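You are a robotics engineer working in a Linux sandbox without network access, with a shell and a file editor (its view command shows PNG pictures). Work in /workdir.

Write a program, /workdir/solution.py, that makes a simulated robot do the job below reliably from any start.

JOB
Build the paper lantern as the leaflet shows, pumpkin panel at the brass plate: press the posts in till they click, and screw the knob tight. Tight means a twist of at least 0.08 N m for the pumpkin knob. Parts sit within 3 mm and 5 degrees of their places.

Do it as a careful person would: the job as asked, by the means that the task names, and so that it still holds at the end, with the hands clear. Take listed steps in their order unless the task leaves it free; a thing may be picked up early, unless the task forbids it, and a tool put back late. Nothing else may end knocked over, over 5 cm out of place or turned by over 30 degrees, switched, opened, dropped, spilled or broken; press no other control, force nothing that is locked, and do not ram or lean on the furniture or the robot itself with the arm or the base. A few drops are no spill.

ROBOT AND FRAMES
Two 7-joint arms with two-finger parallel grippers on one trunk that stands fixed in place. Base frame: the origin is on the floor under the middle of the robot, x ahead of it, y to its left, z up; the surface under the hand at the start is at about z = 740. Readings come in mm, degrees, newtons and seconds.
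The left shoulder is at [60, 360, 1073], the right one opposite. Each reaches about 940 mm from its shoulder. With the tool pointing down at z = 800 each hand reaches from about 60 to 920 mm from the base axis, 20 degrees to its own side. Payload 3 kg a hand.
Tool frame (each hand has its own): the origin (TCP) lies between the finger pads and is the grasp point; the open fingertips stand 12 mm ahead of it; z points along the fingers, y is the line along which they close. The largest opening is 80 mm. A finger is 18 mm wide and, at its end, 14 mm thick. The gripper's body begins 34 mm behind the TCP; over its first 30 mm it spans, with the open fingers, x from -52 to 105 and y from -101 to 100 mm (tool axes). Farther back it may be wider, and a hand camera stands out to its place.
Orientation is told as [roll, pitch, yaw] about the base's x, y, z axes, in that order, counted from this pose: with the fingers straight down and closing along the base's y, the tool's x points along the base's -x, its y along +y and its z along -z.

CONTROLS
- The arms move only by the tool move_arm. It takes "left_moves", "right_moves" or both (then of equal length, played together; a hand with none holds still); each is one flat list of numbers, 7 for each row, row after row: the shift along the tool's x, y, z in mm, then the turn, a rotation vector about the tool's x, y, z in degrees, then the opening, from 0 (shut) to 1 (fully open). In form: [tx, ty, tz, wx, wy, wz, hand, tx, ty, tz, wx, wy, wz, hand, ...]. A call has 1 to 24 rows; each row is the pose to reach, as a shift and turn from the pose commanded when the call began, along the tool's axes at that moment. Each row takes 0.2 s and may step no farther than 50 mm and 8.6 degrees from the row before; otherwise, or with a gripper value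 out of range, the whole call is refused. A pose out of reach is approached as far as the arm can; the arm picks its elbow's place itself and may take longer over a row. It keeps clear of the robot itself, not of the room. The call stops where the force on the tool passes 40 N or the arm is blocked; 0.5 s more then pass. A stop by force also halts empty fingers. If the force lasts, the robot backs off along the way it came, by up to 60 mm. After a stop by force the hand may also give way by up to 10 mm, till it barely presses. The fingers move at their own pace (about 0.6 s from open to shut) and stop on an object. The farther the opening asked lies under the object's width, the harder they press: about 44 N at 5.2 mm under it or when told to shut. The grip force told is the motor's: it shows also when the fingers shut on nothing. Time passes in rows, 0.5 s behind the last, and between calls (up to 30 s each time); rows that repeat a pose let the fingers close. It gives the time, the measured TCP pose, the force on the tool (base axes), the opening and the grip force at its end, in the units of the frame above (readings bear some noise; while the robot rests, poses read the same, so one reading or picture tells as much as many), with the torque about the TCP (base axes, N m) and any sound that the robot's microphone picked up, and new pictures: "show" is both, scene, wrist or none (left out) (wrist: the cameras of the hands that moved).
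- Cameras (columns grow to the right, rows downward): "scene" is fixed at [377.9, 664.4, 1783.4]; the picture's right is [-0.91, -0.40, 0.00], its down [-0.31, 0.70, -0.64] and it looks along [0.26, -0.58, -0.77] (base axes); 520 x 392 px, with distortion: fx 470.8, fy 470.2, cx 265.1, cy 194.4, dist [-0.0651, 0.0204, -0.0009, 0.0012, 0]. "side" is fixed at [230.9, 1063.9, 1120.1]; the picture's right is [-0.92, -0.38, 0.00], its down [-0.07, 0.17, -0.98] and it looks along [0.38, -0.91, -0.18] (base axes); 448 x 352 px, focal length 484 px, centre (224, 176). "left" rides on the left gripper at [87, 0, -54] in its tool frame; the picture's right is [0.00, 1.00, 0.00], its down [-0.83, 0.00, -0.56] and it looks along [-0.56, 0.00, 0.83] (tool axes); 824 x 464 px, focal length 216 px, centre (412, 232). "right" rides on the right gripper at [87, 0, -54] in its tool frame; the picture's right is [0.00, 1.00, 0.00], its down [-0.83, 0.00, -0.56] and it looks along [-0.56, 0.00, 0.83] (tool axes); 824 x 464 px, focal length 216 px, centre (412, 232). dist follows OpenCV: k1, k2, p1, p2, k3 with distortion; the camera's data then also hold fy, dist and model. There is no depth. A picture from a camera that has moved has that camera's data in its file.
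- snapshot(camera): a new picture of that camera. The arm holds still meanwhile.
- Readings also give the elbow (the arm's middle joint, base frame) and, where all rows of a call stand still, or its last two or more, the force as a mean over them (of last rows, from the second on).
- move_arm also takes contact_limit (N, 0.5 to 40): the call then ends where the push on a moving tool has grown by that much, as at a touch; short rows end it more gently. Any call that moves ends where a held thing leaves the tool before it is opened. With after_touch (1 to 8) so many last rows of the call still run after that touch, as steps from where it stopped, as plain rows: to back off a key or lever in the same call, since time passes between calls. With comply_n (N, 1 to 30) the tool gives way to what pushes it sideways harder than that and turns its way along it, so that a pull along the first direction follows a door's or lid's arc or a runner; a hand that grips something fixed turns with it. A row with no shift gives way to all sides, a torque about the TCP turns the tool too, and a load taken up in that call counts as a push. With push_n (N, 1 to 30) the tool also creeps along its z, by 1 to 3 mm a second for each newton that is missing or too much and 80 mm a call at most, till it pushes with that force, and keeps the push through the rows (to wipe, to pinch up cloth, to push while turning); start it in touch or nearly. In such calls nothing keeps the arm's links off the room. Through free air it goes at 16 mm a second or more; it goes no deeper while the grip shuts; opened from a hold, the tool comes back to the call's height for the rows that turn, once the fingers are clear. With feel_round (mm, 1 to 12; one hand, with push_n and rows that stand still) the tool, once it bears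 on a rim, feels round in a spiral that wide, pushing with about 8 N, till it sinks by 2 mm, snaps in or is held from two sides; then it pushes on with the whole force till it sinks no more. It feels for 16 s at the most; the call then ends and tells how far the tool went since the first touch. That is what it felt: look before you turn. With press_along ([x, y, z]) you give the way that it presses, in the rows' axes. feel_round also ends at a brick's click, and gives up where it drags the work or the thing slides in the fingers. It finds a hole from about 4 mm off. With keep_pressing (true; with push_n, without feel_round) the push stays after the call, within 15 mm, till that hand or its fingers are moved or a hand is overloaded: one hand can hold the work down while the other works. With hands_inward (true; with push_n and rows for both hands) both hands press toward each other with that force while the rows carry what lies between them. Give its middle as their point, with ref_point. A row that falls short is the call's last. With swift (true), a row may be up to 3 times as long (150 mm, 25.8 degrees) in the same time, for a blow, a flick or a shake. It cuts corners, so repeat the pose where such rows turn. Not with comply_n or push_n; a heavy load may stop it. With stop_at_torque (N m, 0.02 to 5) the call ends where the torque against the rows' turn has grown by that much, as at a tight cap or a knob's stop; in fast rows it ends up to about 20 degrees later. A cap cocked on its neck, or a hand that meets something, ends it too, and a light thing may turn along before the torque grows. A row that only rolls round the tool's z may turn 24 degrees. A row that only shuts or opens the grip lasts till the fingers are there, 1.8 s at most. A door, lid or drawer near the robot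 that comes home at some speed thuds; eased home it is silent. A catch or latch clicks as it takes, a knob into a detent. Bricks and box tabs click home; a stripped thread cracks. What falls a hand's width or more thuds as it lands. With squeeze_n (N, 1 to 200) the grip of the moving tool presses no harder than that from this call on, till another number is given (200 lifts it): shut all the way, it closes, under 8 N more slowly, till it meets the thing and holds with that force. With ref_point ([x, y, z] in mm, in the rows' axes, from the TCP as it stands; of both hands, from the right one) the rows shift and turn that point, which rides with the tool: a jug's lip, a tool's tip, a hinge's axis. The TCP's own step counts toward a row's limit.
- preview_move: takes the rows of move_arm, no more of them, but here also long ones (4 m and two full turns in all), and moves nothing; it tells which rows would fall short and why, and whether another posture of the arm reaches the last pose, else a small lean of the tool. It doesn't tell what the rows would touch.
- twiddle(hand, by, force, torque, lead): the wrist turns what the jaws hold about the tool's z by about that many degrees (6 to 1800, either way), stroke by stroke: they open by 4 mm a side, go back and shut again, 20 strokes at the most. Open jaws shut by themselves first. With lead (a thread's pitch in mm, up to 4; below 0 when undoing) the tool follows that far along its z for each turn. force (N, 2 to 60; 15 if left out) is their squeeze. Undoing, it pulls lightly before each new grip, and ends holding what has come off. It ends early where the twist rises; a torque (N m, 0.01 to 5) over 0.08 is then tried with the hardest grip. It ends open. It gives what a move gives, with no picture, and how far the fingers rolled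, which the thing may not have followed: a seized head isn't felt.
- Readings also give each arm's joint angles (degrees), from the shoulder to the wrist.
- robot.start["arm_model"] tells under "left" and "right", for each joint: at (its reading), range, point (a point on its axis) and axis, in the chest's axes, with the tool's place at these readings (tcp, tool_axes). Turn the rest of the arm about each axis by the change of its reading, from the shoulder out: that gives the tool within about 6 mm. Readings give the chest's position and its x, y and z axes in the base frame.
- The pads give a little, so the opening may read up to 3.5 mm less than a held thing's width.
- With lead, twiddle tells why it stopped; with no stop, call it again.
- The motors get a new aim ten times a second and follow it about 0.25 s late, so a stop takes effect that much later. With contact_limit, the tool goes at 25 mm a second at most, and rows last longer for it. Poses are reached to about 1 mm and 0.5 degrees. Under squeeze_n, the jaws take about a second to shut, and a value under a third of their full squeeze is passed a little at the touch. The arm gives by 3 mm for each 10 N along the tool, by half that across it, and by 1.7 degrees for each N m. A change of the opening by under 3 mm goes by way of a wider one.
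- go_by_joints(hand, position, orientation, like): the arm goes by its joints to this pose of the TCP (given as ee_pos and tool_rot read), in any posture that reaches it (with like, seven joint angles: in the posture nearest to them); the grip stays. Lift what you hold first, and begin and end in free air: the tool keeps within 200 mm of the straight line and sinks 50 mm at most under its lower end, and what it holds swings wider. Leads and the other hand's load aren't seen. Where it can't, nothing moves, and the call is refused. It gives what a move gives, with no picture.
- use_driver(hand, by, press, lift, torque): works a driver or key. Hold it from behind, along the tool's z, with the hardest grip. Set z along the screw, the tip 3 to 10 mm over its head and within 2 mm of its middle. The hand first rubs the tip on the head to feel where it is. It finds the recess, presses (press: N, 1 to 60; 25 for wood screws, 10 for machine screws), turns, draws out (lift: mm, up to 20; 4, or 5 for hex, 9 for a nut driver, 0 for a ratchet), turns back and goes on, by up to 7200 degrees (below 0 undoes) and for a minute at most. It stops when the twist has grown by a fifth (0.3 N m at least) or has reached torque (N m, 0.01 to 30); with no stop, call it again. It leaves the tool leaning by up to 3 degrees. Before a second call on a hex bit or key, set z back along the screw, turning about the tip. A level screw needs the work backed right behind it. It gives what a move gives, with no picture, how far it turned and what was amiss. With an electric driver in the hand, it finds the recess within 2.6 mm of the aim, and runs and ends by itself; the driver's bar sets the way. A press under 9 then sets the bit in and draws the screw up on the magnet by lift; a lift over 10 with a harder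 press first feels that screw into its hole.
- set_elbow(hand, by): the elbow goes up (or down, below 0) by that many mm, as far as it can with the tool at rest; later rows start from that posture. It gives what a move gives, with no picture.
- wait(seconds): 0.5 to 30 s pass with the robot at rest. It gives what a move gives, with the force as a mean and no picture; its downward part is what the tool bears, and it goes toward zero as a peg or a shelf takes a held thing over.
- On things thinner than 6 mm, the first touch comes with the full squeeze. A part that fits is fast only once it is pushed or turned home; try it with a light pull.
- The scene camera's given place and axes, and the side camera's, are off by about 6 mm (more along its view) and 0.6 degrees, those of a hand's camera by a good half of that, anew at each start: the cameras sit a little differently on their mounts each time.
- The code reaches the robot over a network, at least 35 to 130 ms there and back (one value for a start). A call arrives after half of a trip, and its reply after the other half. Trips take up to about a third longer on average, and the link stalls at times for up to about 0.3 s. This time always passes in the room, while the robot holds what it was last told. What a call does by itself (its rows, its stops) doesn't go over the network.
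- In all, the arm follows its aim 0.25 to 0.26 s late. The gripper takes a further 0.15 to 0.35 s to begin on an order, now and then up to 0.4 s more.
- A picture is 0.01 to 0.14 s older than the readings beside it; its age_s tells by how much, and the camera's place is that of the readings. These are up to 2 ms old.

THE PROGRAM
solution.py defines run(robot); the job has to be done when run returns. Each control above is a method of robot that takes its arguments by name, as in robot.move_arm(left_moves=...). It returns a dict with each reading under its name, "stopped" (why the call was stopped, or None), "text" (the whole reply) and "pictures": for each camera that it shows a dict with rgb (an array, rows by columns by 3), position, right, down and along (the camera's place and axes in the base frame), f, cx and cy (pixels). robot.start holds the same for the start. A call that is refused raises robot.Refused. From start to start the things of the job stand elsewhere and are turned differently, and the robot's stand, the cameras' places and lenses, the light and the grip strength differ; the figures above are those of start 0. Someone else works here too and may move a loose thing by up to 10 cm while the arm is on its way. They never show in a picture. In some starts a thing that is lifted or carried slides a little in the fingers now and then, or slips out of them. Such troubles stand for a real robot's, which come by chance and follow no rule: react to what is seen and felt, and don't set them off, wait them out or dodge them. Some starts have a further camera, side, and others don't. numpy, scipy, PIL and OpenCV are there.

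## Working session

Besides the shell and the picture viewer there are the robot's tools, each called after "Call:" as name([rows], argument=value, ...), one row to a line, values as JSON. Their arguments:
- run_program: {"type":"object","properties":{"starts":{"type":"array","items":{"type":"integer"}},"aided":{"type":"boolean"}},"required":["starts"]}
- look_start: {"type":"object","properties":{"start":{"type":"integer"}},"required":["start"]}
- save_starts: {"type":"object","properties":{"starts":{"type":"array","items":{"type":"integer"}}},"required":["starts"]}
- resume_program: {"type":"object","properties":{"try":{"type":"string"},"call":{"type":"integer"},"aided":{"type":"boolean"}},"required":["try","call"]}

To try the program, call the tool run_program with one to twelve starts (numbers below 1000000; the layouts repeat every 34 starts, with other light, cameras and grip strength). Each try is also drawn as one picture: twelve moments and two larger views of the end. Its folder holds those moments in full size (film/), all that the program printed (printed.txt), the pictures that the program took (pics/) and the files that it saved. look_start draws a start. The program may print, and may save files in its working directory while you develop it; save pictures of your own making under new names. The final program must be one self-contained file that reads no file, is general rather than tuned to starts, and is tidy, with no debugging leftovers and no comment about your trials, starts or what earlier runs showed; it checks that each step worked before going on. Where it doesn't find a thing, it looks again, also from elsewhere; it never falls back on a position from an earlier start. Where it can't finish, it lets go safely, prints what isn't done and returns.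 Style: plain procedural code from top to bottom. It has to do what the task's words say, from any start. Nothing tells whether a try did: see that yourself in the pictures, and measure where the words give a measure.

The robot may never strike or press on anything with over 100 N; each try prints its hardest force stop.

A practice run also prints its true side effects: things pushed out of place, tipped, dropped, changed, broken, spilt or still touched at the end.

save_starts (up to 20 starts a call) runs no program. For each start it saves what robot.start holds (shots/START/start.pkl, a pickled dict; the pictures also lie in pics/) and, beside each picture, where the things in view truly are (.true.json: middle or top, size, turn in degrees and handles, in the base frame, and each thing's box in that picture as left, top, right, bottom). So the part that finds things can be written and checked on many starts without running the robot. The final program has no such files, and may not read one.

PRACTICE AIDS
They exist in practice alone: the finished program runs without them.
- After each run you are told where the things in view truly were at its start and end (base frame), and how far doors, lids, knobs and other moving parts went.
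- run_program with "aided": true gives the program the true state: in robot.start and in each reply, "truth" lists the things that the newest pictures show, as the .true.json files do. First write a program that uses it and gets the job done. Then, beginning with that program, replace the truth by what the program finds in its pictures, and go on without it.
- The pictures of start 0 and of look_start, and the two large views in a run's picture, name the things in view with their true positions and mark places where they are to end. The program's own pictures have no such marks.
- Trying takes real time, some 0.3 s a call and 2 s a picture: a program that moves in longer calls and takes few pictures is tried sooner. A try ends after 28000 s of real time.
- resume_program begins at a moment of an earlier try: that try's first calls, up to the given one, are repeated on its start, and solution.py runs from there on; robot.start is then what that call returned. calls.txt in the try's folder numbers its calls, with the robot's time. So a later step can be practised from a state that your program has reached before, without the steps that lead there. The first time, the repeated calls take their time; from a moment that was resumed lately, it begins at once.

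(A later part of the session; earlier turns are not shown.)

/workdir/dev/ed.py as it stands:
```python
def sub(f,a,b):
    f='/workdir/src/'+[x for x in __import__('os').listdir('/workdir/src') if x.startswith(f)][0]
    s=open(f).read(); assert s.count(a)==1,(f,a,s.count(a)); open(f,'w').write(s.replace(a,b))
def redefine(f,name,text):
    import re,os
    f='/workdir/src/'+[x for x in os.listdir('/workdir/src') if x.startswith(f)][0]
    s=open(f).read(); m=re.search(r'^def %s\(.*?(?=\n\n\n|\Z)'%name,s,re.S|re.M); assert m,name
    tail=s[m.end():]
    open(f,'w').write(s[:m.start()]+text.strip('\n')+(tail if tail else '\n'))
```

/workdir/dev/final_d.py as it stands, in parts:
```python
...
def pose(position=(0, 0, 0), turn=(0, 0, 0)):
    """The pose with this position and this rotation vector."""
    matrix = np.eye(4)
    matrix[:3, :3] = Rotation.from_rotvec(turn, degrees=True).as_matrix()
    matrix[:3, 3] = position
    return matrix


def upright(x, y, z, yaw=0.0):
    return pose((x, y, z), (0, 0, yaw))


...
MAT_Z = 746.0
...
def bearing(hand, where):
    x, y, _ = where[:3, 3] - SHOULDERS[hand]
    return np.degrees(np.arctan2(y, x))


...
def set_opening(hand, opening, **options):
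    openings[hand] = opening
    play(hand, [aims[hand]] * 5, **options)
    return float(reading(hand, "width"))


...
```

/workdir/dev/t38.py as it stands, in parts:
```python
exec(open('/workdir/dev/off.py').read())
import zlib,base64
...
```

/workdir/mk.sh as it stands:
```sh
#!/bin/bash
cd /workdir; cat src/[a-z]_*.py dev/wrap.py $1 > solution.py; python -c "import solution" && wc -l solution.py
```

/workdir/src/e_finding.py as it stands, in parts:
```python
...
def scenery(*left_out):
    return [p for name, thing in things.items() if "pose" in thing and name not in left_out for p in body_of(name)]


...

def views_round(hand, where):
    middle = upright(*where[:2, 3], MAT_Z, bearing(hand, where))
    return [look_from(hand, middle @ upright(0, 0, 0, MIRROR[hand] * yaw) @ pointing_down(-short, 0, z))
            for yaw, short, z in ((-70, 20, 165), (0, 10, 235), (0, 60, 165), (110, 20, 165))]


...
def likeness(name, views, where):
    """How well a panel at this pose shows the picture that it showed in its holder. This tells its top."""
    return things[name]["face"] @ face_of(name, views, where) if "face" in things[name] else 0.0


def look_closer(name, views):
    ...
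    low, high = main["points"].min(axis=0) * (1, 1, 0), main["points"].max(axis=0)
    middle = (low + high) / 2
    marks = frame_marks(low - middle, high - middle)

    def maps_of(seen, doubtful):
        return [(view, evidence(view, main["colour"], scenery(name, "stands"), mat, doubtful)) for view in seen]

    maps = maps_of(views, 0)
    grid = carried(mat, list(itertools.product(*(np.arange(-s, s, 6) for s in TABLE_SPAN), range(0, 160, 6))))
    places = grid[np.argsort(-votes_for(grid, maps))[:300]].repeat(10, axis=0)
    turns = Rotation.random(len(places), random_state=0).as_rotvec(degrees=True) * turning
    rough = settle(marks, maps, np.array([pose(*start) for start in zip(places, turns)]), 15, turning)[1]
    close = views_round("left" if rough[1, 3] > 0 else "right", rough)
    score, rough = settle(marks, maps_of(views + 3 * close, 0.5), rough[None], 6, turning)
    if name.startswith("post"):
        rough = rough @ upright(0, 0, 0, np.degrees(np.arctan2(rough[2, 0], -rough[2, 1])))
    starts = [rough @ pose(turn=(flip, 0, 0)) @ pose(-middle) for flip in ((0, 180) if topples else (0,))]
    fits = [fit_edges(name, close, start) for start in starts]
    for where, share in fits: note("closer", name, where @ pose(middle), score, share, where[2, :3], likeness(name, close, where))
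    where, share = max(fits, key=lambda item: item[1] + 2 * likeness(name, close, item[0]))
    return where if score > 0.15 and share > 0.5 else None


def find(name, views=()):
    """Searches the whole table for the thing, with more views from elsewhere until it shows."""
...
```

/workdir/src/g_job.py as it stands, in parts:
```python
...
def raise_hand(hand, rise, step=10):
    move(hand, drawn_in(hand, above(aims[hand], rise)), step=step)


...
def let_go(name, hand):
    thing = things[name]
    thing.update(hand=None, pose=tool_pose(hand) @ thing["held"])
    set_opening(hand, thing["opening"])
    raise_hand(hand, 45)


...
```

Call:
resume_program(try="038_start6033", call=195, aided=false)

```text
start 6033: the program ran to its end; ended at 405 s after 67 calls; force stops 1, the hardest at 44 N; side effects: none; picture: runs/041_start6033/film.png
truly, at the start (base frame, mm): battery tea light middle [550.0, -363.0, 762.0], turned -170.0 degrees; pumpkin lantern panel middle [795.0, 115.0, 800.0], turned -90.0 degrees; bat lantern panel middle [795.0, -355.0, 800.0], turned -90.0 degrees; leaf lantern panel middle [795.0, 245.0, 800.0], turned -90.0 degrees; acorn lantern panel middle [795.0, -225.0, 800.0], turned -90.0 degrees; lantern roof middle [691.0, -348.0, 771.0], turned 97.0 degrees; corner post middle [640.0, 285.0, 812.0], turned -90.0 degrees; corner post middle [640.0, 223.0, 812.0], turned -90.0 degrees; corner post middle [640.0, 161.0, 812.0], turned -90.0 degrees; corner post middle [640.0, 99.0, 812.0], turned -90.0 degrees; pumpkin knob middle [697.0, -177.0, 760.0], turned 104.0 degrees; lantern project board middle [710.0, -55.0, 754.0], turned -90.0 degrees; lantern foot middle [740.0, -55.0, 757.0], turned -90.0 degrees
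truly, at the end (base frame, mm): battery tea light middle [743.0, -66.0, 780.0], turned -180.0 degrees; pumpkin lantern panel middle [795.0, 115.0, 800.0], turned -90.0 degrees; bat lantern panel middle [795.0, -355.0, 800.0], turned -90.0 degrees; leaf lantern panel middle [795.0, 245.0, 800.0], turned -90.0 degrees; acorn lantern panel middle [755.0, -23.0, 910.0], turned 174.0 degrees; lantern roof middle [691.0, -348.0, 771.0], turned 97.0 degrees; corner post middle [701.0, -14.0, 816.0], turned -97.0 degrees; corner post middle [691.0, -107.0, 816.0], turned -97.0 degrees; corner post middle [795.0, -25.0, 816.0], turned -97.0 degrees; corner post middle [784.0, -118.0, 816.0], turned -97.0 degrees; pumpkin knob middle [697.0, -177.0, 760.0], turned 104.0 degrees
The acorn panel has slipped out of the fingers.
stuck the acorn panel is not to be found
c0 p-1 LOST acorn panel
```

```bash
cd /workdir && grep -v "candidate\|reset" runs/041_start6033/log.txt | cut -c1-150 | head -60
```

```text
302s c0 p-1 LOST acorn panel
      >> stopped in row 6 (left hand): the force on the tool passed its limit at 44 N (the readings are from after the stop); the commanded pose is no
390s c63 p17 closer acorn panel <701.9 12.9 911.1|115.7 -124.0 -15.1> -0.04 0.11 [ 0.    0.24 -0.97] 0.08
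390s c63 p17 closer acorn panel <703.5 12.1 910.4|-10.1 7.2 -92.8> -0.04 0.09 [ 0.04 -0.19  0.98] 0.12
      >> left hand out of reach, approached as far as the arm can: row 1
403s c65 p17 elbow left 45.40 [ -33.9  319.5 1382.2]
```

View /workdir/runs/041_start6033/film.png

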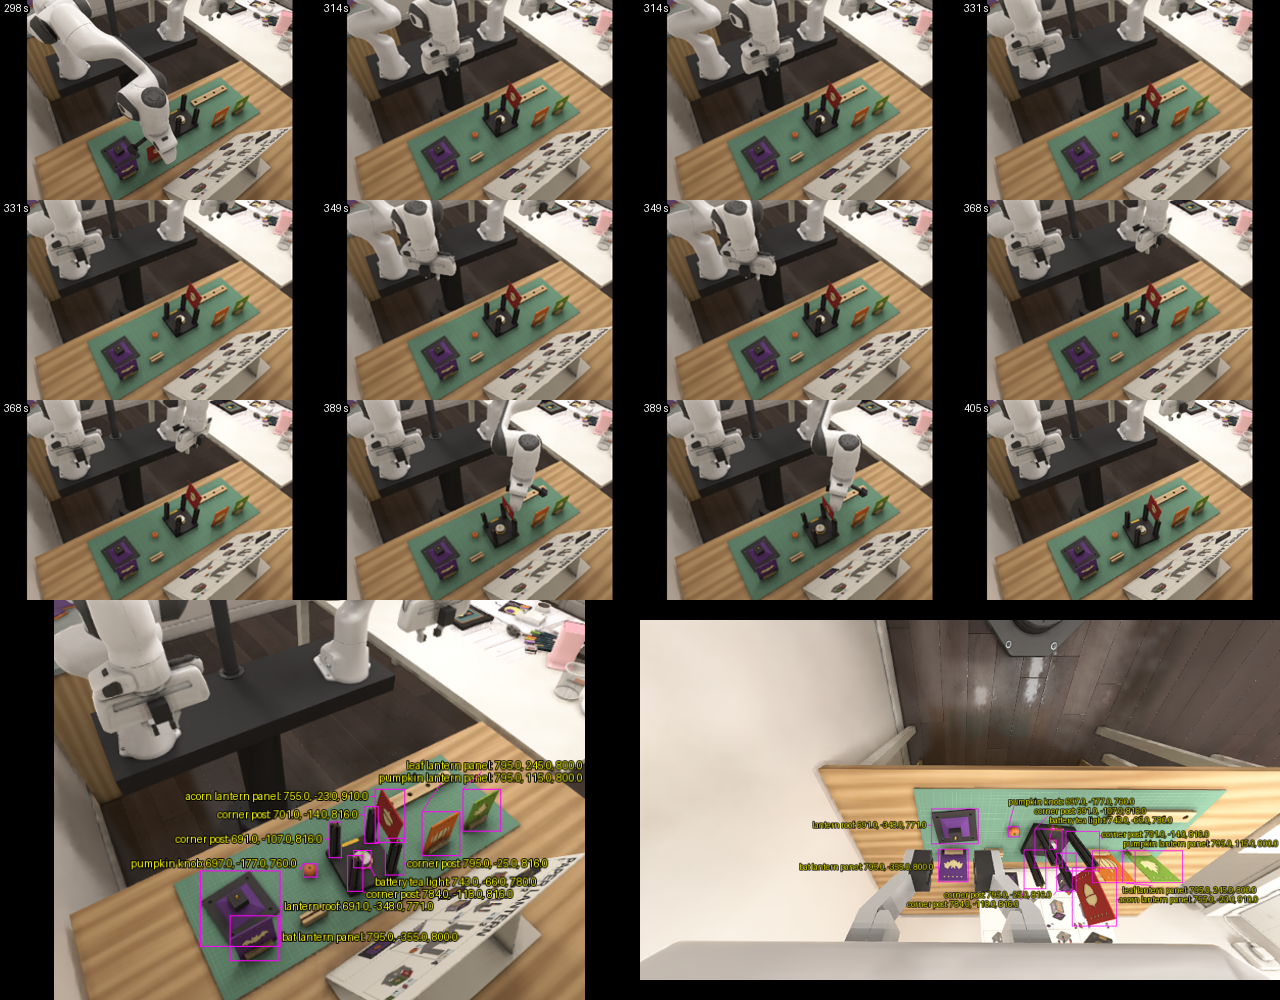

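```bash
cd /workdir && head -3 runs/040_start6033/calls.txt; grep -n "" runs/040_start6033/calls.txt | sed -n 193,200p; grep -n "" runs/041_start6033/calls.txt | sed -n '193,200p;245,262p' | tr '\n' ';'; cut -c1-200 runs/041_start6033/log.txt | head -20
```

```text
1 2.5 s move_arm
2 4.1 s move_arm
3 6.2 s move_arm
193:193 296.6 s move_arm
194:194 298.1 s move_arm
195:195 301.6 s move_arm
196:196 303.6 s move_arm
197:197 305.9 s move_arm
198:198 306.7 s move_arm
199:199 306.8 s snapshot
200:200 310.0 s move_arm
193:193 296.6 s move_arm;194:194 298.1 s move_arm;195:195 302.2 s move_arm;196:196 304.2 s move_arm;197:197 307.4 s move_arm;198:198 308.1 s move_arm;199:199 308.2 s snapshot;200:200 311.2 s move_arm;245:245 369.4 s move_arm;246:246 370.2 s move_arm;247:247 370.2 s snapshot;248:248 379.9 s move_arm;249:249 379.9 s snapshot;250:250 382.5 s move_arm;251:251 383.4 s move_arm;252:252 383.5 s snapshot;253:253 384.5 s move_arm;254:254 385.3 s move_arm;255:255 385.3 s snapshot;256:256 389.0 s move_arm;257:257 389.7 s move_arm;258:258 389.9 s snapshot;259:259 401.6 s move_arm;260:260 402.7 s set_elbow;261:261 403.4 s move_arm;262:262 404.6 s go_by_joints;302s c0 p-1 LOST acorn panel
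327s c21 p5 candidate acorn panel <727.3 390.3 746.0|0.0 -1.5 -0.5> 0.07 [0.00 0.09]
327s c21 p5 candidate acorn panel <841.3 118.3 746.0|0.0 0.4 1.7> 0.10 [0.05 0.46]
327s c21 p5 candidate acorn panel <621.8 -543.9 746.0|0.0 -0.5 1.0> 0.05 [0.00 0.23]
327s c21 p5 candidate acorn panel <734.9 -533.5 746.0|0.0 -0.4 1.6> 0.03 [0.00 0.15]
353s c39 p9 reset right 7.82 <430.0 -340.0 1059.9|0.2 179.9 -0.0> [1.30 -31.00 1.70 150.90 1.00 60.10 2.30]
370s c52 p13 candidate acorn panel <727.3 388.1 746.0|0.0 -1.3 -1.1> 0.06 [0.09 0.09]
370s c52 p13 candidate acorn panel <842.7 120.6 746.0|0.0 3.1 1.1> 0.09 [0.00 0.38]
370s c52 p13 candidate acorn panel <621.8 -543.9 746.0|0.0 -0.9 0.9> 0.03 [0.00 0.23]
370s c52 p13 candidate acorn panel <734.9 -533.5 746.0|0.0 -1.0 1.7> 0.02 [0.00 0.15]
370s c52 p13 candidate acorn panel <713.8 131.3 746.0|0.0 -0.6 -2.9> 0.08 [0.11 0.47]
370s c52 p13 candidate acorn panel <655.0 -14.9 746.0|0.0 0.4 5.4> 0.11 [0.16 0.25]
370s c52 p13 candidate acorn panel <807.1 -466.1 746.0|0.0 -2.2 0.1> 0.03 [0.00 0.31]
      >> stopped in row 6 (left hand): the force on the tool passed its limit at 44 N (the readings are from after the stop); the commanded pose is now the measured one
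390s c63 p17 closer acorn panel <701.9 12.9 911.1|115.7 -124.0 -15.1> -0.04 0.11 [ 0.    0.24 -0.97] 0.08
390s c63 p17 closer acorn panel <703.5 12.1 910.4|-10.1 7.2 -92.8> -0.04 0.09 [ 0.04 -0.19  0.98] 0.12
      >> left hand out of reach, approached as far as the arm can: row 1
403s c65 p17 elbow left 45.40 [ -33.9  319.5 1382.2]
405s c67 p17 reset left 7.99 <429.7 339.9 1059.8|0.0 180.0 0.5> [1.20 -30.90 1.90 150.80 0.80 60.20 2.50]
```

```bash
cd /workdir && cat > /tmp/ed3.py <<'E'
import sys; sys.path.insert(0,'/workdir/dev')
from ed import *
sub('e_','''def views_round(hand, where):
    middle = upright(*where[:2, 3], MAT_Z, bearing(hand, where))''','''def views_round(hand, where):
    """Close views of the place from four sides, with the hand above the tallest thing on the table."""
    level = max([MAT_Z] + [p["points"][:, 2].max() - 135 for p in scenery("leaflet")])
    middle = upright(*where[:2, 3], level, bearing(hand, where))''')
sub('e_','range(0, 160, 6)','range(0, 190, 6)')
sub('e_','''    close = views_round(''','''    thing["pose"] = rough @ pose(-middle)
    close = views_round(''')
sub('g_','''    set_opening(hand, thing["opening"])
    find(name)''','''    set_opening(hand, thing["opening"])
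    raise_hand(hand, 45)
    find(name)''')
E
python /tmp/ed3.py && ./mk.sh dev/e20.py
```

```text
1557 solution.py
```

Call:
resume_program(try="038_start6033", call=195, aided=false)

```text
start 6033: the program ran to its end; ended at 645 s after 231 calls; force stops 0; side effects: none; picture: runs/042_start6033/film.png
truly, at the start (base frame, mm): battery tea light middle [550.0, -363.0, 762.0], turned -170.0 degrees; pumpkin lantern panel middle [795.0, 115.0, 800.0], turned -90.0 degrees; bat lantern panel middle [795.0, -355.0, 800.0], turned -90.0 degrees; leaf lantern panel middle [795.0, 245.0, 800.0], turned -90.0 degrees; acorn lantern panel middle [795.0, -225.0, 800.0], turned -90.0 degrees; lantern roof middle [691.0, -348.0, 771.0], turned 97.0 degrees; corner post middle [640.0, 285.0, 812.0], turned -90.0 degrees; corner post middle [640.0, 223.0, 812.0], turned -90.0 degrees; corner post middle [640.0, 161.0, 812.0], turned -90.0 degrees; corner post middle [640.0, 99.0, 812.0], turned -90.0 degrees; pumpkin knob middle [697.0, -177.0, 760.0], turned 104.0 degrees; lantern project board middle [710.0, -55.0, 754.0], turned -90.0 degrees; lantern foot middle [740.0, -55.0, 757.0], turned -90.0 degrees
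truly, at the end (base frame, mm): battery tea light middle [694.0, -38.0, 780.0], turned -171.0 degrees; pumpkin lantern panel middle [795.0, 115.0, 800.0], turned -90.0 degrees; bat lantern panel middle [795.0, -355.0, 800.0], turned -90.0 degrees; leaf lantern panel middle [795.0, 245.0, 800.0], turned -90.0 degrees; acorn lantern panel middle [694.0, 8.0, 816.0], turned 180.0 degrees; lantern roof middle [691.0, -348.0, 771.0], turned 97.0 degrees; corner post middle [647.0, 8.0, 816.0], turned -90.0 degrees; corner post middle [647.0, -86.0, 816.0], turned -90.0 degrees; corner post middle [741.0, 8.0, 816.0], turned -91.0 degrees; corner post middle [741.0, -86.0, 816.0], turned -91.0 degrees; pumpkin knob middle [697.0, -177.0, 760.0], turned 104.0 degrees
The acorn panel has slipped out of the fingers.
done
c0 p-1 LOST acorn panel; c64 p17 AGAIN acorn panel; c133 p36 AGAIN acorn panel
```

```bash
cd /workdir && grep -v "candidate\|reset" runs/042_start6033/log.txt | cut -c1-150 | head -60
```

```text
302s c0 p-1 LOST acorn panel
388s c64 p17 closer acorn panel <697.0 9.4 815.8|-1.0 0.2 89.7> 0.50 0.84 [-0.01 -0.01  1.  ] 0.94
388s c64 p17 closer acorn panel <697.4 9.4 815.8|126.9 126.7 -0.5> 0.50 0.80 [-0.01  0.   -1.  ] 0.90
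388s c64 p17 AGAIN acorn panel
406s c70 p18 measure foot <695.0 -36.6 746.0|0.0 0.0 -0.5> 0.90 0.76
492s c133 p36 closer acorn panel <696.9 9.2 815.8|-0.8 -1.1 -90.0> 0.50 0.77 [0.02 0.   1.  ] 0.94
492s c133 p36 closer acorn panel <696.9 9.4 815.8|126.9 -126.9 1.2> 0.50 0.87 [ 0.02 -0.   -1.  ] 0.91
492s c133 p36 AGAIN acorn panel
510s c139 p37 measure foot <694.9 -36.9 746.0|0.0 0.0 -0.5> 0.90 0.77
593s c202 p55 closer acorn panel <697.4 9.5 815.4|127.0 -127.0 0.9> 0.50 0.86 [ 0.01 -0.   -1.  ] 0.90
593s c202 p55 closer acorn panel <697.1 9.2 815.4|-0.7 -0.9 -90.0> 0.50 0.84 [0.02 0.   1.  ] 0.94
593s c202 p55 plan acorn panel right 90 [696.97   9.91 855.39  -0.98  -0.13  -0.02] 0 0 9.00 [ 0.  0. 94.] 0
611s c208 p56 measure acorn panel <697.2 8.1 761.4|-0.4 -0.6 -90.3> 0.92 0.70
613s c210 p57 measure acorn panel <697.2 8.2 761.4|-0.4 -0.6 -90.2> 0.96 0.67
615s c212 p58 measure acorn panel <697.2 8.2 761.4|-0.5 -0.7 -90.3> 1.00 0.57
617s c213 p58 closed acorn panel 2.6 <1.2 0.8 -0.6|0.0 -0.0 -0.1>
620s c216 p59 held acorn panel <-0.0 0.0 -0.1|0.0 -0.0 -0.0> 0.69
620s c217 p60    loose <-0.0 0.0 -0.1|0.0 -0.1 0.0> [0.72 0.88] [0.71 0.87]
620s c217 p60 measure foot <694.5 -38.9 746.0|0.0 0.0 -0.3> 0.93 0.75
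623s c219 p61 held acorn panel <0.0 0.0 0.1|0.0 -0.0 -0.0> 0.69
623s c220 p62    loose <0.6 0.1 -0.5|0.0 0.5 -0.0> [0.71 0.83] [0.78 0.87]
623s c220 p62 measure foot <694.2 -38.7 746.0|0.0 0.0 -0.3> 0.91 0.75
636s c224 p62 lowered acorn panel -1.06 <-0.8 -0.3 1.1|0.0 0.0 0.1> [0.7 1.3 0.4] [-0.01  0.01  0.  ] 
642s c229 p63 measure foot <693.8 -38.7 746.0|0.0 0.0 -0.2> 0.90 0.76
642s c229 p63 sits acorn panel <0.4 0.0 -0.1|0.0 0.0 0.0> 0.74
```

```bash
cd /workdir && python - <<'E'
import sys; sys.path.insert(0,'/workdir/dev')
from ed import *
sub('e_','key=lambda item: item[1] + 2 * likeness(name, close, item[0]))','key=lambda item: (likeness(name, close, item[0]), item[1]))')
E
./mk.sh dev/e19.py
```

```text
1556 solution.py
```

Call:
resume_program(try="041_start6033", call=196, aided=false)

```text
start 6033: the program ran to its end; ended at 446 s after 92 calls; force stops 0; side effects: none; picture: runs/043_start6033/film.png
truly, at the start (base frame, mm): battery tea light middle [550.0, -363.0, 762.0], turned -170.0 degrees; pumpkin lantern panel middle [795.0, 115.0, 800.0], turned -90.0 degrees; bat lantern panel middle [795.0, -355.0, 800.0], turned -90.0 degrees; leaf lantern panel middle [795.0, 245.0, 800.0], turned -90.0 degrees; acorn lantern panel middle [795.0, -225.0, 800.0], turned -90.0 degrees; lantern roof middle [691.0, -348.0, 771.0], turned 97.0 degrees; corner post middle [640.0, 285.0, 812.0], turned -90.0 degrees; corner post middle [640.0, 223.0, 812.0], turned -90.0 degrees; corner post middle [640.0, 161.0, 812.0], turned -90.0 degrees; corner post middle [640.0, 99.0, 812.0], turned -90.0 degrees; pumpkin knob middle [697.0, -177.0, 760.0], turned 104.0 degrees; lantern project board middle [710.0, -55.0, 754.0], turned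 -90.0 degrees; lantern foot middle [740.0, -55.0, 757.0], turned -90.0 degrees
truly, at the end (base frame, mm): battery tea light middle [696.0, -35.0, 780.0], turned -172.0 degrees; pumpkin lantern panel middle [795.0, 115.0, 800.0], turned -90.0 degrees; bat lantern panel middle [795.0, -355.0, 800.0], turned -90.0 degrees; leaf lantern panel middle [795.0, 245.0, 800.0], turned -90.0 degrees; acorn lantern panel middle [696.0, 12.0, 816.0], turned 179.0 degrees; lantern roof middle [691.0, -348.0, 771.0], turned 97.0 degrees; corner post middle [649.0, 12.0, 816.0], turned -91.0 degrees; corner post middle [648.0, -82.0, 816.0], turned -91.0 degrees; corner post middle [743.0, 11.0, 816.0], turned -91.0 degrees; corner post middle [742.0, -83.0, 816.0], turned -91.0 degrees; pumpkin knob middle [697.0, -177.0, 760.0], turned 104.0 degrees
The acorn panel has slipped out of the fingers.
done
c0 p-1 LOST acorn panel
```

```bash
cd /workdir && grep -v "candidate\|reset" runs/043_start6033/log.txt | cut -c1-150 | head -40
```

```text
304s c0 p-1 LOST acorn panel
396s c64 p17 closer acorn panel <703.9 11.0 912.8|-8.8 9.4 -90.3> 0.54 0.92 [-0.01 -0.2   0.98] 0.95
396s c64 p17 closer acorn panel <703.8 11.0 912.9|120.7 -121.9 -12.8> 0.54 0.83 [-0.01  0.2  -0.98] 0.90
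396s c64 p17 plan acorn panel right 90 [711.91  10.68 951.97   0.45  11.61  -0.59] 0 0 9.00 [ 0.  0. 94.] 0
414s c70 p18 measure acorn panel <693.0 10.1 859.7|-9.5 9.0 -90.4> 0.99 0.38
416s c72 p19 measure acorn panel <693.3 9.9 860.3|-8.9 8.2 -90.0> 0.98 0.88
418s c74 p20 measure acorn panel <693.1 10.1 859.8|-9.4 8.8 -89.9> 0.98 0.87
420s c75 p20 closed acorn panel 2.4 <-0.8 -0.6 0.3|-0.1 0.7 0.0>
424s c79 p21 held acorn panel <-0.1 0.1 0.1|0.0 -0.1 0.0> 0.93
424s c79 p21 measure foot <695.9 -35.8 746.0|0.0 0.0 -0.7> 0.94 0.73
425s c81 p22 held acorn panel <0.0 0.0 -0.0|0.0 0.0 -0.0> 0.91
425s c81 p22 measure foot <695.7 -35.4 746.0|0.0 0.0 -0.8> 0.92 0.74
436s c85 p22 lowered acorn panel -0.30 <-0.2 0.1 0.3|0.0 -0.1 -0.0> [-0.8  0.5  0.2] [-0.02  0.04 -0.04] 
442s c90 p23 measure foot <695.5 -35.5 746.0|0.0 0.0 -0.8> 0.93 0.76
442s c90 p23 sits acorn panel <-0.1 -0.0 0.0|0.0 -0.0 0.0> 0.91
```

```bash
cd /workdir && python dev/final.py && cp solution.py dev/final_e.py && cp -r src dev/src_v7 && md5sum solution.py && python -c "import solution" && diff dev/final_d.py solution.py | grep -c '^[<>]' ; grep -n "open(\|pickle\|truth\|note" solution.py
```

```text
/workdir/solution.py 1453 lines
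a3c04b93e2d9ca70333c69e17b973a11  solution.py
94
```

Call:
run_program(starts=[7004,7007,7010,7013,7016,7018,7020,7023,7026,7029,7032,7035], aided=false)

```text
start 7004: the program ran to its end; ended at 688 s after 422 calls; force stops 0; side effects: none; picture: runs/044_start7004/film.png
truly, at the start (base frame, mm): battery tea light middle [578.0, 16.0, 759.0], turned 50.0 degrees; pumpkin lantern panel middle [845.0, 165.0, 800.0], turned -90.0 degrees; bat lantern panel middle [845.0, -305.0, 800.0], turned -90.0 degrees; leaf lantern panel middle [845.0, 295.0, 800.0], turned -90.0 degrees; acorn lantern panel middle [845.0, -175.0, 800.0], turned -90.0 degrees; lantern roof middle [734.0, -306.0, 771.0], turned 150.0 degrees; corner post middle [690.0, 335.0, 812.0], turned -90.0 degrees; corner post middle [690.0, 273.0, 812.0], turned -90.0 degrees; corner post middle [690.0, 211.0, 812.0], turned -90.0 degrees; corner post middle [690.0, 149.0, 812.0], turned -90.0 degrees; pumpkin knob middle [710.0, -111.0, 760.0], turned -132.0 degrees; lantern project board middle [760.0, -5.0, 754.0], turned -90.0 degrees; lantern foot middle [790.0, -5.0, 757.0], turned -90.0 degrees
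truly, at the end (base frame, mm): battery tea light middle [729.0, 23.0, 780.0], turned 47.0 degrees; pumpkin lantern panel middle [681.0, 25.0, 816.0], turned -93.0 degrees; bat lantern panel middle [726.0, -23.0, 816.0], turned -3.0 degrees; leaf lantern panel middle [776.0, 21.0, 816.0], turned 87.0 degrees; acorn lantern panel middle [730.0, 70.0, 816.0], turned 177.0 degrees; lantern roof middle [728.0, 23.0, 897.0], turned 176.0 degrees; corner post middle [683.0, 72.0, 816.0], turned -93.0 degrees; corner post middle [679.0, -22.0, 816.0], turned -93.0 degrees; corner post middle [777.0, 68.0, 816.0], turned -93.0 degrees; corner post middle [773.0, -26.0, 816.0], turned -93.0 degrees; pumpkin knob middle [728.0, 23.0, 928.0], turned -35.0 degrees
The bat panel has slid in the fingers.
The pumpkin panel has slid in the fingers.
The knob holds a twist of 0.28 N m.
The lantern is built.

start 7007: the program ran to its end; ended at 716 s after 459 calls; force stops 0; side effects: none; picture: runs/044_start7007/film.png
truly, at the start (base frame, mm): battery tea light middle [572.0, -99.0, 764.0], turned 91.0 degrees; pumpkin lantern panel middle [795.0, 65.0, 800.0], turned -90.0 degrees; bat lantern panel middle [795.0, -405.0, 800.0], turned -90.0 degrees; leaf lantern panel middle [795.0, 195.0, 800.0], turned -90.0 degrees; acorn lantern panel middle [795.0, -275.0, 800.0], turned -90.0 degrees; lantern roof middle [686.0, -497.0, 771.0], turned 155.0 degrees; corner post middle [640.0, 235.0, 812.0], turned -90.0 degrees; corner post middle [640.0, 173.0, 812.0], turned -90.0 degrees; corner post middle [640.0, 111.0, 812.0], turned -90.0 degrees; corner post middle [640.0, 49.0, 812.0], turned -90.0 degrees; pumpkin knob middle [674.0, -293.0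, 760.0], turned -80.0 degrees
truly, at the end (base frame, mm): battery tea light middle [688.0, -55.0, 780.0], turned 101.0 degrees; pumpkin lantern panel middle [641.0, -52.0, 816.0], turned -95.0 degrees; bat lantern panel middle [684.0, -102.0, 816.0], turned -5.0 degrees; leaf lantern panel middle [735.0, -60.0, 816.0], turned 85.0 degrees; acorn lantern panel middle [692.0, -9.0, 816.0], turned 175.0 degrees; lantern roof middle [688.0, -55.0, 897.0], turned 173.0 degrees; corner post middle [645.0, -4.0, 816.0], turned -96.0 degrees; corner post middle [637.0, -98.0, 816.0], turned -95.0 degrees; corner post middle [739.0, -13.0, 816.0], turned -95.0 degrees; corner post middle [730.0, -107.0, 816.0], turned -95.0 degrees; pumpkin knob middle [688.0, -55.0, 928.0], turned 73.0 degrees
The post 1 has missed its seat.
The knob holds a twist of 0.38 N m.
The lantern is built.

start 7010: the program ran to its end; ended at 776 s after 479 calls; force stops 0; side effects: none; picture: runs/044_start7010/film.png
truly, at the start (base frame, mm): battery tea light middle [634.0, -142.0, 764.0], turned 179.0 degrees; pumpkin lantern panel middle [795.0, 65.0, 800.0], turned -90.0 degrees; bat lantern panel middle [795.0, -405.0, 800.0], turned -90.0 degrees; leaf lantern panel middle [795.0, 195.0, 800.0], turned -90.0 degrees; acorn lantern panel middle [795.0, -275.0, 800.0], turned -90.0 degrees; lantern roof middle [699.0, -424.0, 771.0], turned -171.0 degrees; corner post middle [640.0, 235.0, 812.0], turned -90.0 degrees; corner post middle [640.0, 173.0, 812.0], turned -90.0 degrees; corner post middle [640.0, 111.0, 812.0], turned -90.0 degrees; corner post middle [640.0, 49.0, 812.0], turned -90.0 degrees; pumpkin knob middle [743.0, -202.0, 760.0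], turned 99.0 degrees; lantern project board middle [710.0, -105.0, 754.0], turned -90.0 degrees; lantern foot middle [740.0, -105.0, 757.0], turned -90.0 degrees; lantern leaflet middle [994.0, -4.0, 873.0], turned -91.0 degrees
truly, at the end (base frame, mm): battery tea light middle [689.0, -57.0, 780.0], turned 157.0 degrees; pumpkin lantern panel middle [643.0, -52.0, 816.0], turned -98.0 degrees; bat lantern panel middle [684.0, -104.0, 816.0], turned -8.0 degrees; leaf lantern panel middle [737.0, -64.0, 816.0], turned 82.0 degrees; acorn lantern panel middle [696.0, -11.0, 816.0], turned 172.0 degrees; lantern roof middle [690.0, -57.0, 897.0], turned 172.0 degrees; corner post middle [650.0, -5.0, 816.0], turned -98.0 degrees; corner post middle [637.0, -98.0, 816.0], turned -97.0 degrees; corner post middle [743.0, -17.0, 816.0], turned -98.0 degrees; corner post middle [730.0, -111.0, 816.0], turned -98.0 degrees; pumpkin knob middle [690.0, -57.0, 928.0], turned 170.0 degrees
The post 3 has slid in the fingers.
The knob has slipped out of the fingers.
The knob holds a twist of 0.15 N m.
The lantern is built.

start 7013: the program ran to its end; ended at 877 s after 551 calls; force stops 0; side effects: none; picture: runs/044_start7013/film.png
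truly, at the start (base frame, mm): battery tea light middle [585.0, -139.0, 764.0], turned 82.0 degrees; pumpkin lantern panel middle [795.0, 65.0, 800.0], turned -90.0 degrees; bat lantern panel middle [795.0, -405.0, 800.0], turned -90.0 degrees; leaf lantern panel middle [795.0, 195.0, 800.0], turned -90.0 degrees; acorn lantern panel middle [795.0, -275.0, 800.0], turned -90.0 degrees; lantern roof middle [604.0, -459.0, 771.0], turned 102.0 degrees; corner post middle [640.0, 235.0, 812.0], turned -90.0 degrees; corner post middle [640.0, 173.0, 812.0], turned -90.0 degrees; corner post middle [640.0, 111.0, 812.0], turned -90.0 degrees; corner post middle [640.0, 49.0, 812.0], turned -90.0 degrees; pumpkin knob middle [691.0, -297.0, 760.0], turned 10.0 degrees; lantern project board middle [710.0, -105.0, 754.0], turned -90.0 degrees; lantern foot middle [740.0, -105.0, 757.0], turned -90.0 degrees
truly, at the end (base frame, mm): battery tea light middle [688.0, -60.0, 780.0], turned 78.0 degrees; pumpkin lantern panel middle [641.0, -57.0, 816.0], turned -94.0 degrees; bat lantern panel middle [686.0, -106.0, 816.0], turned -3.0 degrees; leaf lantern panel middle [736.0, -63.0, 816.0], turned 86.0 degrees; acorn lantern panel middle [691.0, -12.0, 816.0], turned 176.0 degrees; lantern roof middle [689.0, -59.0, 897.0], turned 85.0 degrees; corner post middle [645.0, -9.0, 816.0], turned -93.0 degrees; corner post middle [639.0, -103.0, 816.0], turned -94.0 degrees; corner post middle [738.0, -15.0, 816.0], turned -93.0 degrees; corner post middle [733.0, -109.0, 816.0], turned -93.0 degrees; pumpkin knob middle [689.0, -59.0, 928.0], turned 164.0 degrees
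The post 4 has slipped out of the fingers.
The tea light has slipped out of the fingers.
The knob holds a twist of 0.37 N m.
The lantern is built.

start 7016: the program ran to its end; ended at 673 s after 417 calls; force stops 0; side effects: none; picture: runs/044_start7016/film.png
truly, at the start (base frame, mm): battery tea light middle [570.0, -115.0, 759.0], turned 160.0 degrees; pumpkin lantern panel middle [845.0, 115.0, 800.0], turned -90.0 degrees; bat lantern panel middle [845.0, -355.0, 800.0], turned -90.0 degrees; leaf lantern panel middle [845.0, 245.0, 800.0], turned -90.0 degrees; acorn lantern panel middle [845.0, -225.0, 800.0], turned -90.0 degrees; lantern roof middle [731.0, -324.0, 771.0], turned -94.0 degrees; corner post middle [690.0, 285.0, 812.0], turned -90.0 degrees; corner post middle [690.0, 223.0, 812.0], turned -90.0 degrees; corner post middle [690.0, 161.0, 812.0], turned -90.0 degrees; corner post middle [690.0, 99.0, 812.0], turned -90.0 degrees; pumpkin knob middle [713.0, -160.0, 760.0], turned -40.0 degrees; lantern project board middle [760.0, -55.0, 754.0], turned -90.0 degrees; lantern foot middle [790.0, -55.0, 757.0], turned -90.0 degrees
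truly, at the end (base frame, mm): battery tea light middle [714.0, -12.0, 780.0], turned 154.0 degrees; pumpkin lantern panel middle [667.0, -8.0, 816.0], turned -95.0 degrees; bat lantern panel middle [710.0, -59.0, 816.0], turned -5.0 degrees; leaf lantern panel middle [761.0, -16.0, 816.0], turned 85.0 degrees; acorn lantern panel middle [718.0, 35.0, 816.0], turned 175.0 degrees; lantern roof middle [714.0, -12.0, 897.0], turned -96.0 degrees; corner post middle [671.0, 39.0, 816.0], turned -95.0 degrees; corner post middle [663.0, -55.0, 816.0], turned -95.0 degrees; corner post middle [765.0, 31.0, 816.0], turned -95.0 degrees; corner post middle [757.0, -63.0, 816.0], turned -95.0 degrees; pumpkin knob middle [714.0, -12.0, 928.0], turned 50.0 degrees
The knob holds a twist of 0.22 N m.
The lantern is built.

start 7018: the program ran to its end; ended at 697 s after 437 calls; force stops 0; side effects: none; picture: runs/044_start7018/film.png
truly, at the start (base frame, mm): battery tea light middle [854.0, -129.0, 764.0], turned 18.0 degrees; pumpkin lantern panel middle [795.0, 165.0, 800.0], turned -90.0 degrees; bat lantern panel middle [795.0, -305.0, 800.0], turned -90.0 degrees; leaf lantern panel middle [795.0, 295.0, 800.0], turned -90.0 degrees; acorn lantern panel middle [795.0, -175.0, 800.0], turned -90.0 degrees; lantern roof middle [589.0, -219.0, 771.0], turned -88.0 degrees; corner post middle [640.0, 335.0, 812.0], turned -90.0 degrees; corner post middle [640.0, 273.0, 812.0], turned -90.0 degrees; corner post middle [640.0, 211.0, 812.0], turned -90.0 degrees; corner post middle [640.0, 149.0, 812.0], turned -90.0 degrees; pumpkin knob middle [757.0, -231.0, 760.0], turned 76.0 degrees; lantern project board middle [710.0, -5.0,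 754.0], turned -90.0 degrees; lantern foot middle [740.0, -5.0, 757.0], turned -90.0 degrees
truly, at the end (base frame, mm): battery tea light middle [719.0, 6.0, 780.0], turned 22.0 degrees; pumpkin lantern panel middle [674.0, 7.0, 816.0], turned -92.0 degrees; bat lantern panel middle [719.0, -41.0, 816.0], turned -2.0 degrees; leaf lantern panel middle [767.0, 4.0, 816.0], turned 89.0 degrees; acorn lantern panel middle [722.0, 53.0, 816.0], turned 178.0 degrees; lantern roof middle [720.0, 6.0, 897.0], turned -93.0 degrees; corner post middle [675.0, 54.0, 816.0], turned -92.0 degrees; corner post middle [672.0, -40.0, 816.0], turned -92.0 degrees; corner post middle [769.0, 52.0, 816.0], turned -93.0 degrees; corner post middle [766.0, -42.0, 816.0], turned -91.0 degrees; pumpkin knob middle [720.0, 6.0, 928.0], turned -130.0 degrees
The acorn panel has slid in the fingers.
The roof has slid in the fingers.
The knob holds a twist of 0.27 N m.
The lantern is built.

start 7020: the program ran to its end; ended at 685 s after 437 calls; force stops 0; side effects: none; picture: runs/044_start7020/film.png
truly, at the start (base frame, mm): battery tea light middle [613.0, 36.0, 764.0], turned 60.0 degrees; pumpkin lantern panel middle [845.0, 165.0, 800.0], turned -90.0 degrees; bat lantern panel middle [845.0, -305.0, 800.0], turned -90.0 degrees; leaf lantern panel middle [845.0, 295.0, 800.0], turned -90.0 degrees; acorn lantern panel middle [845.0, -175.0, 800.0], turned -90.0 degrees; lantern roof middle [737.0, -309.0, 771.0], turned -153.0 degrees; corner post middle [690.0, 335.0, 812.0], turned -90.0 degrees; corner post middle [690.0, 273.0, 812.0], turned -90.0 degrees; corner post middle [690.0, 211.0, 812.0], turned -90.0 degrees; corner post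 middle [690.0, 149.0, 812.0], turned -90.0 degrees; pumpkin knob middle [764.0, -111.0, 760.0], turned -20.0 degrees; lantern foot middle [790.0, -5.0, 757.0], turned -90.0 degrees; lantern project board middle [760.0, -5.0, 754.0], turned -90.0 degrees
truly, at the end (base frame, mm): battery tea light middle [726.0, 13.0, 780.0], turned 40.0 degrees; pumpkin lantern panel middle [679.0, 16.0, 816.0], turned -94.0 degrees; bat lantern panel middle [722.0, -34.0, 816.0], turned -5.0 degrees; leaf lantern panel middle [772.0, 9.0, 816.0], turned 86.0 degrees; acorn lantern panel middle [729.0, 59.0, 816.0], turned 176.0 degrees; lantern roof middle [726.0, 12.0, 897.0], turned 174.0 degrees; corner post middle [682.0, 63.0, 816.0], turned -95.0 degrees; corner post middle [675.0, -31.0, 816.0], turned -95.0 degrees; corner post middle [776.0, 56.0, 816.0], turned -95.0 degrees; corner post middle [769.0, -38.0, 816.0], turned -94.0 degrees; pumpkin knob middle [726.0, 12.0, 928.0], turned 57.0 degrees
The knob holds a twist of 0.24 N m.
The lantern is built.

start 7023: the program ran to its end; ended at 733 s after 458 calls; force stops 0; side effects: none; picture: runs/044_start7023/film.png
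truly, at the start (base frame, mm): battery tea light middle [539.0, 150.0, 759.0], turned 42.0 degrees; pumpkin lantern panel middle [795.0, 165.0, 800.0], turned -90.0 degrees; bat lantern panel middle [795.0, -305.0, 800.0], turned -90.0 degrees; leaf lantern panel middle [795.0, 295.0, 800.0], turned -90.0 degrees; acorn lantern panel middle [795.0, -175.0, 800.0], turned -90.0 degrees; lantern roof middle [653.0, -319.0, 771.0], turned 26.0 degrees; corner post middle [640.0, 335.0, 812.0], turned -90.0 degrees; corner post middle [640.0, 273.0, 812.0], turned -90.0 degrees; corner post middle [640.0, 211.0, 812.0], turned -90.0 degrees; corner post middle [640.0, 149.0, 812.0], turned -90.0 degrees; pumpkin knob middle [756.0, -118.0, 760.0], turned 164.0 degrees; lantern project board middle [710.0, -5.0, 754.0], turned -90.0 degrees; lantern foot middle [740.0, -5.0, 757.0], turned -90.0 degrees
truly, at the end (base frame, mm): battery tea light middle [723.0, 6.0, 780.0], turned 43.0 degrees; pumpkin lantern panel middle [677.0, 5.0, 816.0], turned -90.0 degrees; bat lantern panel middle [724.0, -41.0, 816.0], turned 0.0 degrees; leaf lantern panel middle [770.0, 5.0, 816.0], turned 90.0 degrees; acorn lantern panel middle [722.0, 53.0, 816.0], turned -180.0 degrees; lantern roof middle [723.0, 6.0, 897.0], turned -1.0 degrees; corner post middle [676.0, 53.0, 816.0], turned -90.0 degrees; corner post middle [676.0, -41.0, 816.0], turned -90.0 degrees; corner post middle [770.0, 53.0, 816.0], turned -90.0 degrees; corner post middle [770.0, -41.0, 816.0], turned -90.0 degrees; pumpkin knob middle [723.0, 6.0, 928.0], turned -129.0 degrees
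The tea light has missed its seat.
The tea light has missed its seat.
The tea light has missed its seat.
The knob holds a twist of 0.20 N m.
The lantern is built.

start 7026: the program ran to its end; ended at 686 s after 425 calls; force stops 0; side effects: none; picture: runs/044_start7026/film.png
truly, at the start (base frame, mm): battery tea light middle [858.0, -475.0, 764.0], turned -123.0 degrees; pumpkin lantern panel middle [795.0, 65.0, 800.0], turned -90.0 degrees; bat lantern panel middle [795.0, -405.0, 800.0], turned -90.0 degrees; leaf lantern panel middle [795.0, 195.0, 800.0], turned -90.0 degrees; acorn lantern panel middle [795.0, -275.0, 800.0], turned -90.0 degrees; lantern roof middle [664.0, -426.0, 771.0], turned 175.0 degrees; corner post middle [640.0, 235.0, 812.0], turned -90.0 degrees; corner post middle [640.0, 173.0, 812.0], turned -90.0 degrees; corner post middle [640.0, 111.0, 812.0], turned -90.0 degrees; corner post middle [640.0, 49.0, 812.0], turned -90.0 degrees; pumpkin knob middle [738.0, -292.0, 760.0], turned 171.0 degrees
truly, at the end (base frame, mm): battery tea light middle [688.0, -57.0, 780.0], turned 132.0 degrees; pumpkin lantern panel middle [641.0, -57.0, 816.0], turned -91.0 degrees; bat lantern panel middle [687.0, -105.0, 816.0], turned -1.0 degrees; leaf lantern panel middle [735.0, -58.0, 816.0], turned 89.0 degrees; acorn lantern panel middle [688.0, -11.0, 816.0], turned 180.0 degrees; lantern roof middle [688.0, -57.0, 897.0], turned 178.0 degrees; corner post middle [642.0, -10.0, 816.0], turned -91.0 degrees; corner post middle [641.0, -104.0, 816.0], turned -90.0 degrees; corner post middle [736.0, -11.0, 816.0], turned -91.0 degrees; corner post middle [735.0, -105.0, 816.0], turned -91.0 degrees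; pumpkin knob middle [688.0, -57.0, 928.0], turned -42.0 degrees
The knob has slid in the fingers.
The knob holds a twist of 0.24 N m.
The lantern is built.

start 7029: the program ran to its end; ended at 693 s after 418 calls; force stops 0; side effects: none; picture: runs/044_start7029/film.png
truly, at the start (base frame, mm): battery tea light middle [602.0, -168.0, 763.0], turned 53.0 degrees; pumpkin lantern panel middle [845.0, 115.0, 800.0], turned -90.0 degrees; bat lantern panel middle [845.0, -355.0, 800.0], turned -90.0 degrees; leaf lantern panel middle [845.0, 245.0, 800.0], turned -90.0 degrees; acorn lantern panel middle [845.0, -225.0, 800.0], turned -90.0 degrees; lantern roof middle [694.0, -427.0, 771.0], turned -61.0 degrees; corner post middle [690.0, 285.0, 812.0], turned -90.0 degrees; corner post middle [690.0, 223.0, 812.0], turned -90.0 degrees; corner post middle [690.0, 161.0, 812.0], turned -90.0 degrees; corner post middle [690.0, 99.0, 812.0], turned -90.0 degrees; pumpkin knob middle [797.0, -258.0, 760.0], turned -46.0 degrees; lantern project board middle [760.0, -55.0, 754.0], turned -90.0 degrees; lantern foot middle [790.0, -55.0, 757.0], turned -90.0 degrees
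truly, at the end (base frame, mm): battery tea light middle [705.0, -22.0, 780.0], turned 48.0 degrees; pumpkin lantern panel middle [657.0, -19.0, 816.0], turned -93.0 degrees; bat lantern panel middle [702.0, -69.0, 816.0], turned -3.0 degrees; leaf lantern panel middle [751.0, -24.0, 816.0], turned 87.0 degrees; acorn lantern panel middle [707.0, 26.0, 816.0], turned 177.0 degrees; lantern roof middle [704.0, -21.0, 897.0], turned -94.0 degrees; corner post middle [660.0, 28.0, 816.0], turned -93.0 degrees; corner post middle [655.0, -66.0, 816.0], turned -93.0 degrees; corner post middle [754.0, 23.0, 816.0], turned -93.0 degrees; corner post middle [749.0, -71.0, 816.0], turned -93.0 degrees; pumpkin knob middle [704.0, -21.0, 928.0], turned 106.0 degrees
The post 3 has slid in the fingers.
The knob holds a twist of 0.32 N m.
The lantern is built.

start 7032: the program ran to its end; ended at 776 s after 444 calls; force stops 0; side effects: none; picture: runs/044_start7032/film.png
truly, at the start (base frame, mm): battery tea light middle [593.0, 56.0, 762.0], turned -167.0 degrees; pumpkin lantern panel middle [845.0, 165.0, 800.0], turned -90.0 degrees; bat lantern panel middle [845.0, -305.0, 800.0], turned -90.0 degrees; leaf lantern panel middle [845.0, 295.0, 800.0], turned -90.0 degrees; acorn lantern panel middle [845.0, -175.0, 800.0], turned -90.0 degrees; lantern roof middle [699.0, -365.0, 771.0], turned 81.0 degrees; corner post middle [690.0, 335.0, 812.0], turned -90.0 degrees; corner post middle [690.0, 273.0, 812.0], turned -90.0 degrees; corner post middle [690.0, 211.0, 812.0], turned -90.0 degrees; corner post middle [690.0, 149.0, 812.0], turned -90.0 degrees; pumpkin knob middle [745.0, -102.0, 760.0], turned -56.0 degrees; lantern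 foot middle [790.0, -5.0, 757.0], turned -90.0 degrees; lantern project board middle [760.0, -5.0, 754.0], turned -90.0 degrees
truly, at the end (base frame, mm): battery tea light middle [729.0, 27.0, 780.0], turned -176.0 degrees; pumpkin lantern panel middle [683.0, 36.0, 816.0], turned -99.0 degrees; bat lantern panel middle [721.0, -19.0, 816.0], turned -9.0 degrees; leaf lantern panel middle [776.0, 20.0, 816.0], turned 81.0 degrees; acorn lantern panel middle [736.0, 74.0, 816.0], turned 171.0 degrees; lantern roof middle [729.0, 28.0, 897.0], turned 80.0 degrees; corner post middle [690.0, 81.0, 816.0], turned -99.0 degrees; corner post middle [675.0, -11.0, 816.0], turned -100.0 degrees; corner post middle [783.0, 66.0, 816.0], turned -100.0 degrees; corner post middle [767.0, -27.0, 816.0], turned -99.0 degrees; pumpkin knob middle [729.0, 28.0, 928.0], turned 166.0 degrees
The acorn panel has slid in the fingers.
The knob holds a twist of 0.22 N m.
The lantern is built.

start 7035: the program ran to its end; ended at 692 s after 422 calls; force stops 0; side effects: none; picture: runs/044_start7035/film.png
truly, at the start (base frame, mm): battery tea light middle [736.0, -211.0, 764.0], turned 14.0 degrees; pumpkin lantern panel middle [845.0, 65.0, 800.0], turned -90.0 degrees; bat lantern panel middle [845.0, -405.0, 800.0], turned -90.0 degrees; leaf lantern panel middle [845.0, 195.0, 800.0], turned -90.0 degrees; acorn lantern panel middle [845.0, -275.0, 800.0], turned -90.0 degrees; lantern roof middle [685.0, -465.0, 771.0], turned 69.0 degrees; corner post middle [690.0, 235.0, 812.0], turned -90.0 degrees; corner post middle [690.0, 173.0, 812.0], turned -90.0 degrees; corner post middle [690.0, 111.0, 812.0], turned -90.0 degrees; corner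 post middle [690.0, 49.0, 812.0], turned -90.0 degrees; pumpkin knob middle [809.0, -246.0, 760.0], turned 162.0 degrees; lantern project board middle [760.0, -105.0, 754.0], turned -90.0 degrees
truly, at the end (base frame, mm): battery tea light middle [683.0, -61.0, 780.0], turned 41.0 degrees; pumpkin lantern panel middle [635.0, -59.0, 816.0], turned -94.0 degrees; bat lantern panel middle [680.0, -109.0, 816.0], turned -4.0 degrees; leaf lantern panel middle [730.0, -65.0, 816.0], turned 87.0 degrees; acorn lantern panel middle [686.0, -16.0, 816.0], turned 176.0 degrees; lantern roof middle [683.0, -62.0, 897.0], turned 85.0 degrees; corner post middle [639.0, -12.0, 816.0], turned -94.0 degrees; corner post middle [633.0, -106.0, 816.0], turned -94.0 degrees; corner post middle [733.0, -18.0, 816.0], turned -94.0 degrees; corner post middle [727.0, -112.0, 816.0], turned -94.0 degrees; pumpkin knob middle [683.0, -62.0, 928.0], turned -47.0 degrees
The knob holds a twist of 0.23 N m.
The lantern is built.
```

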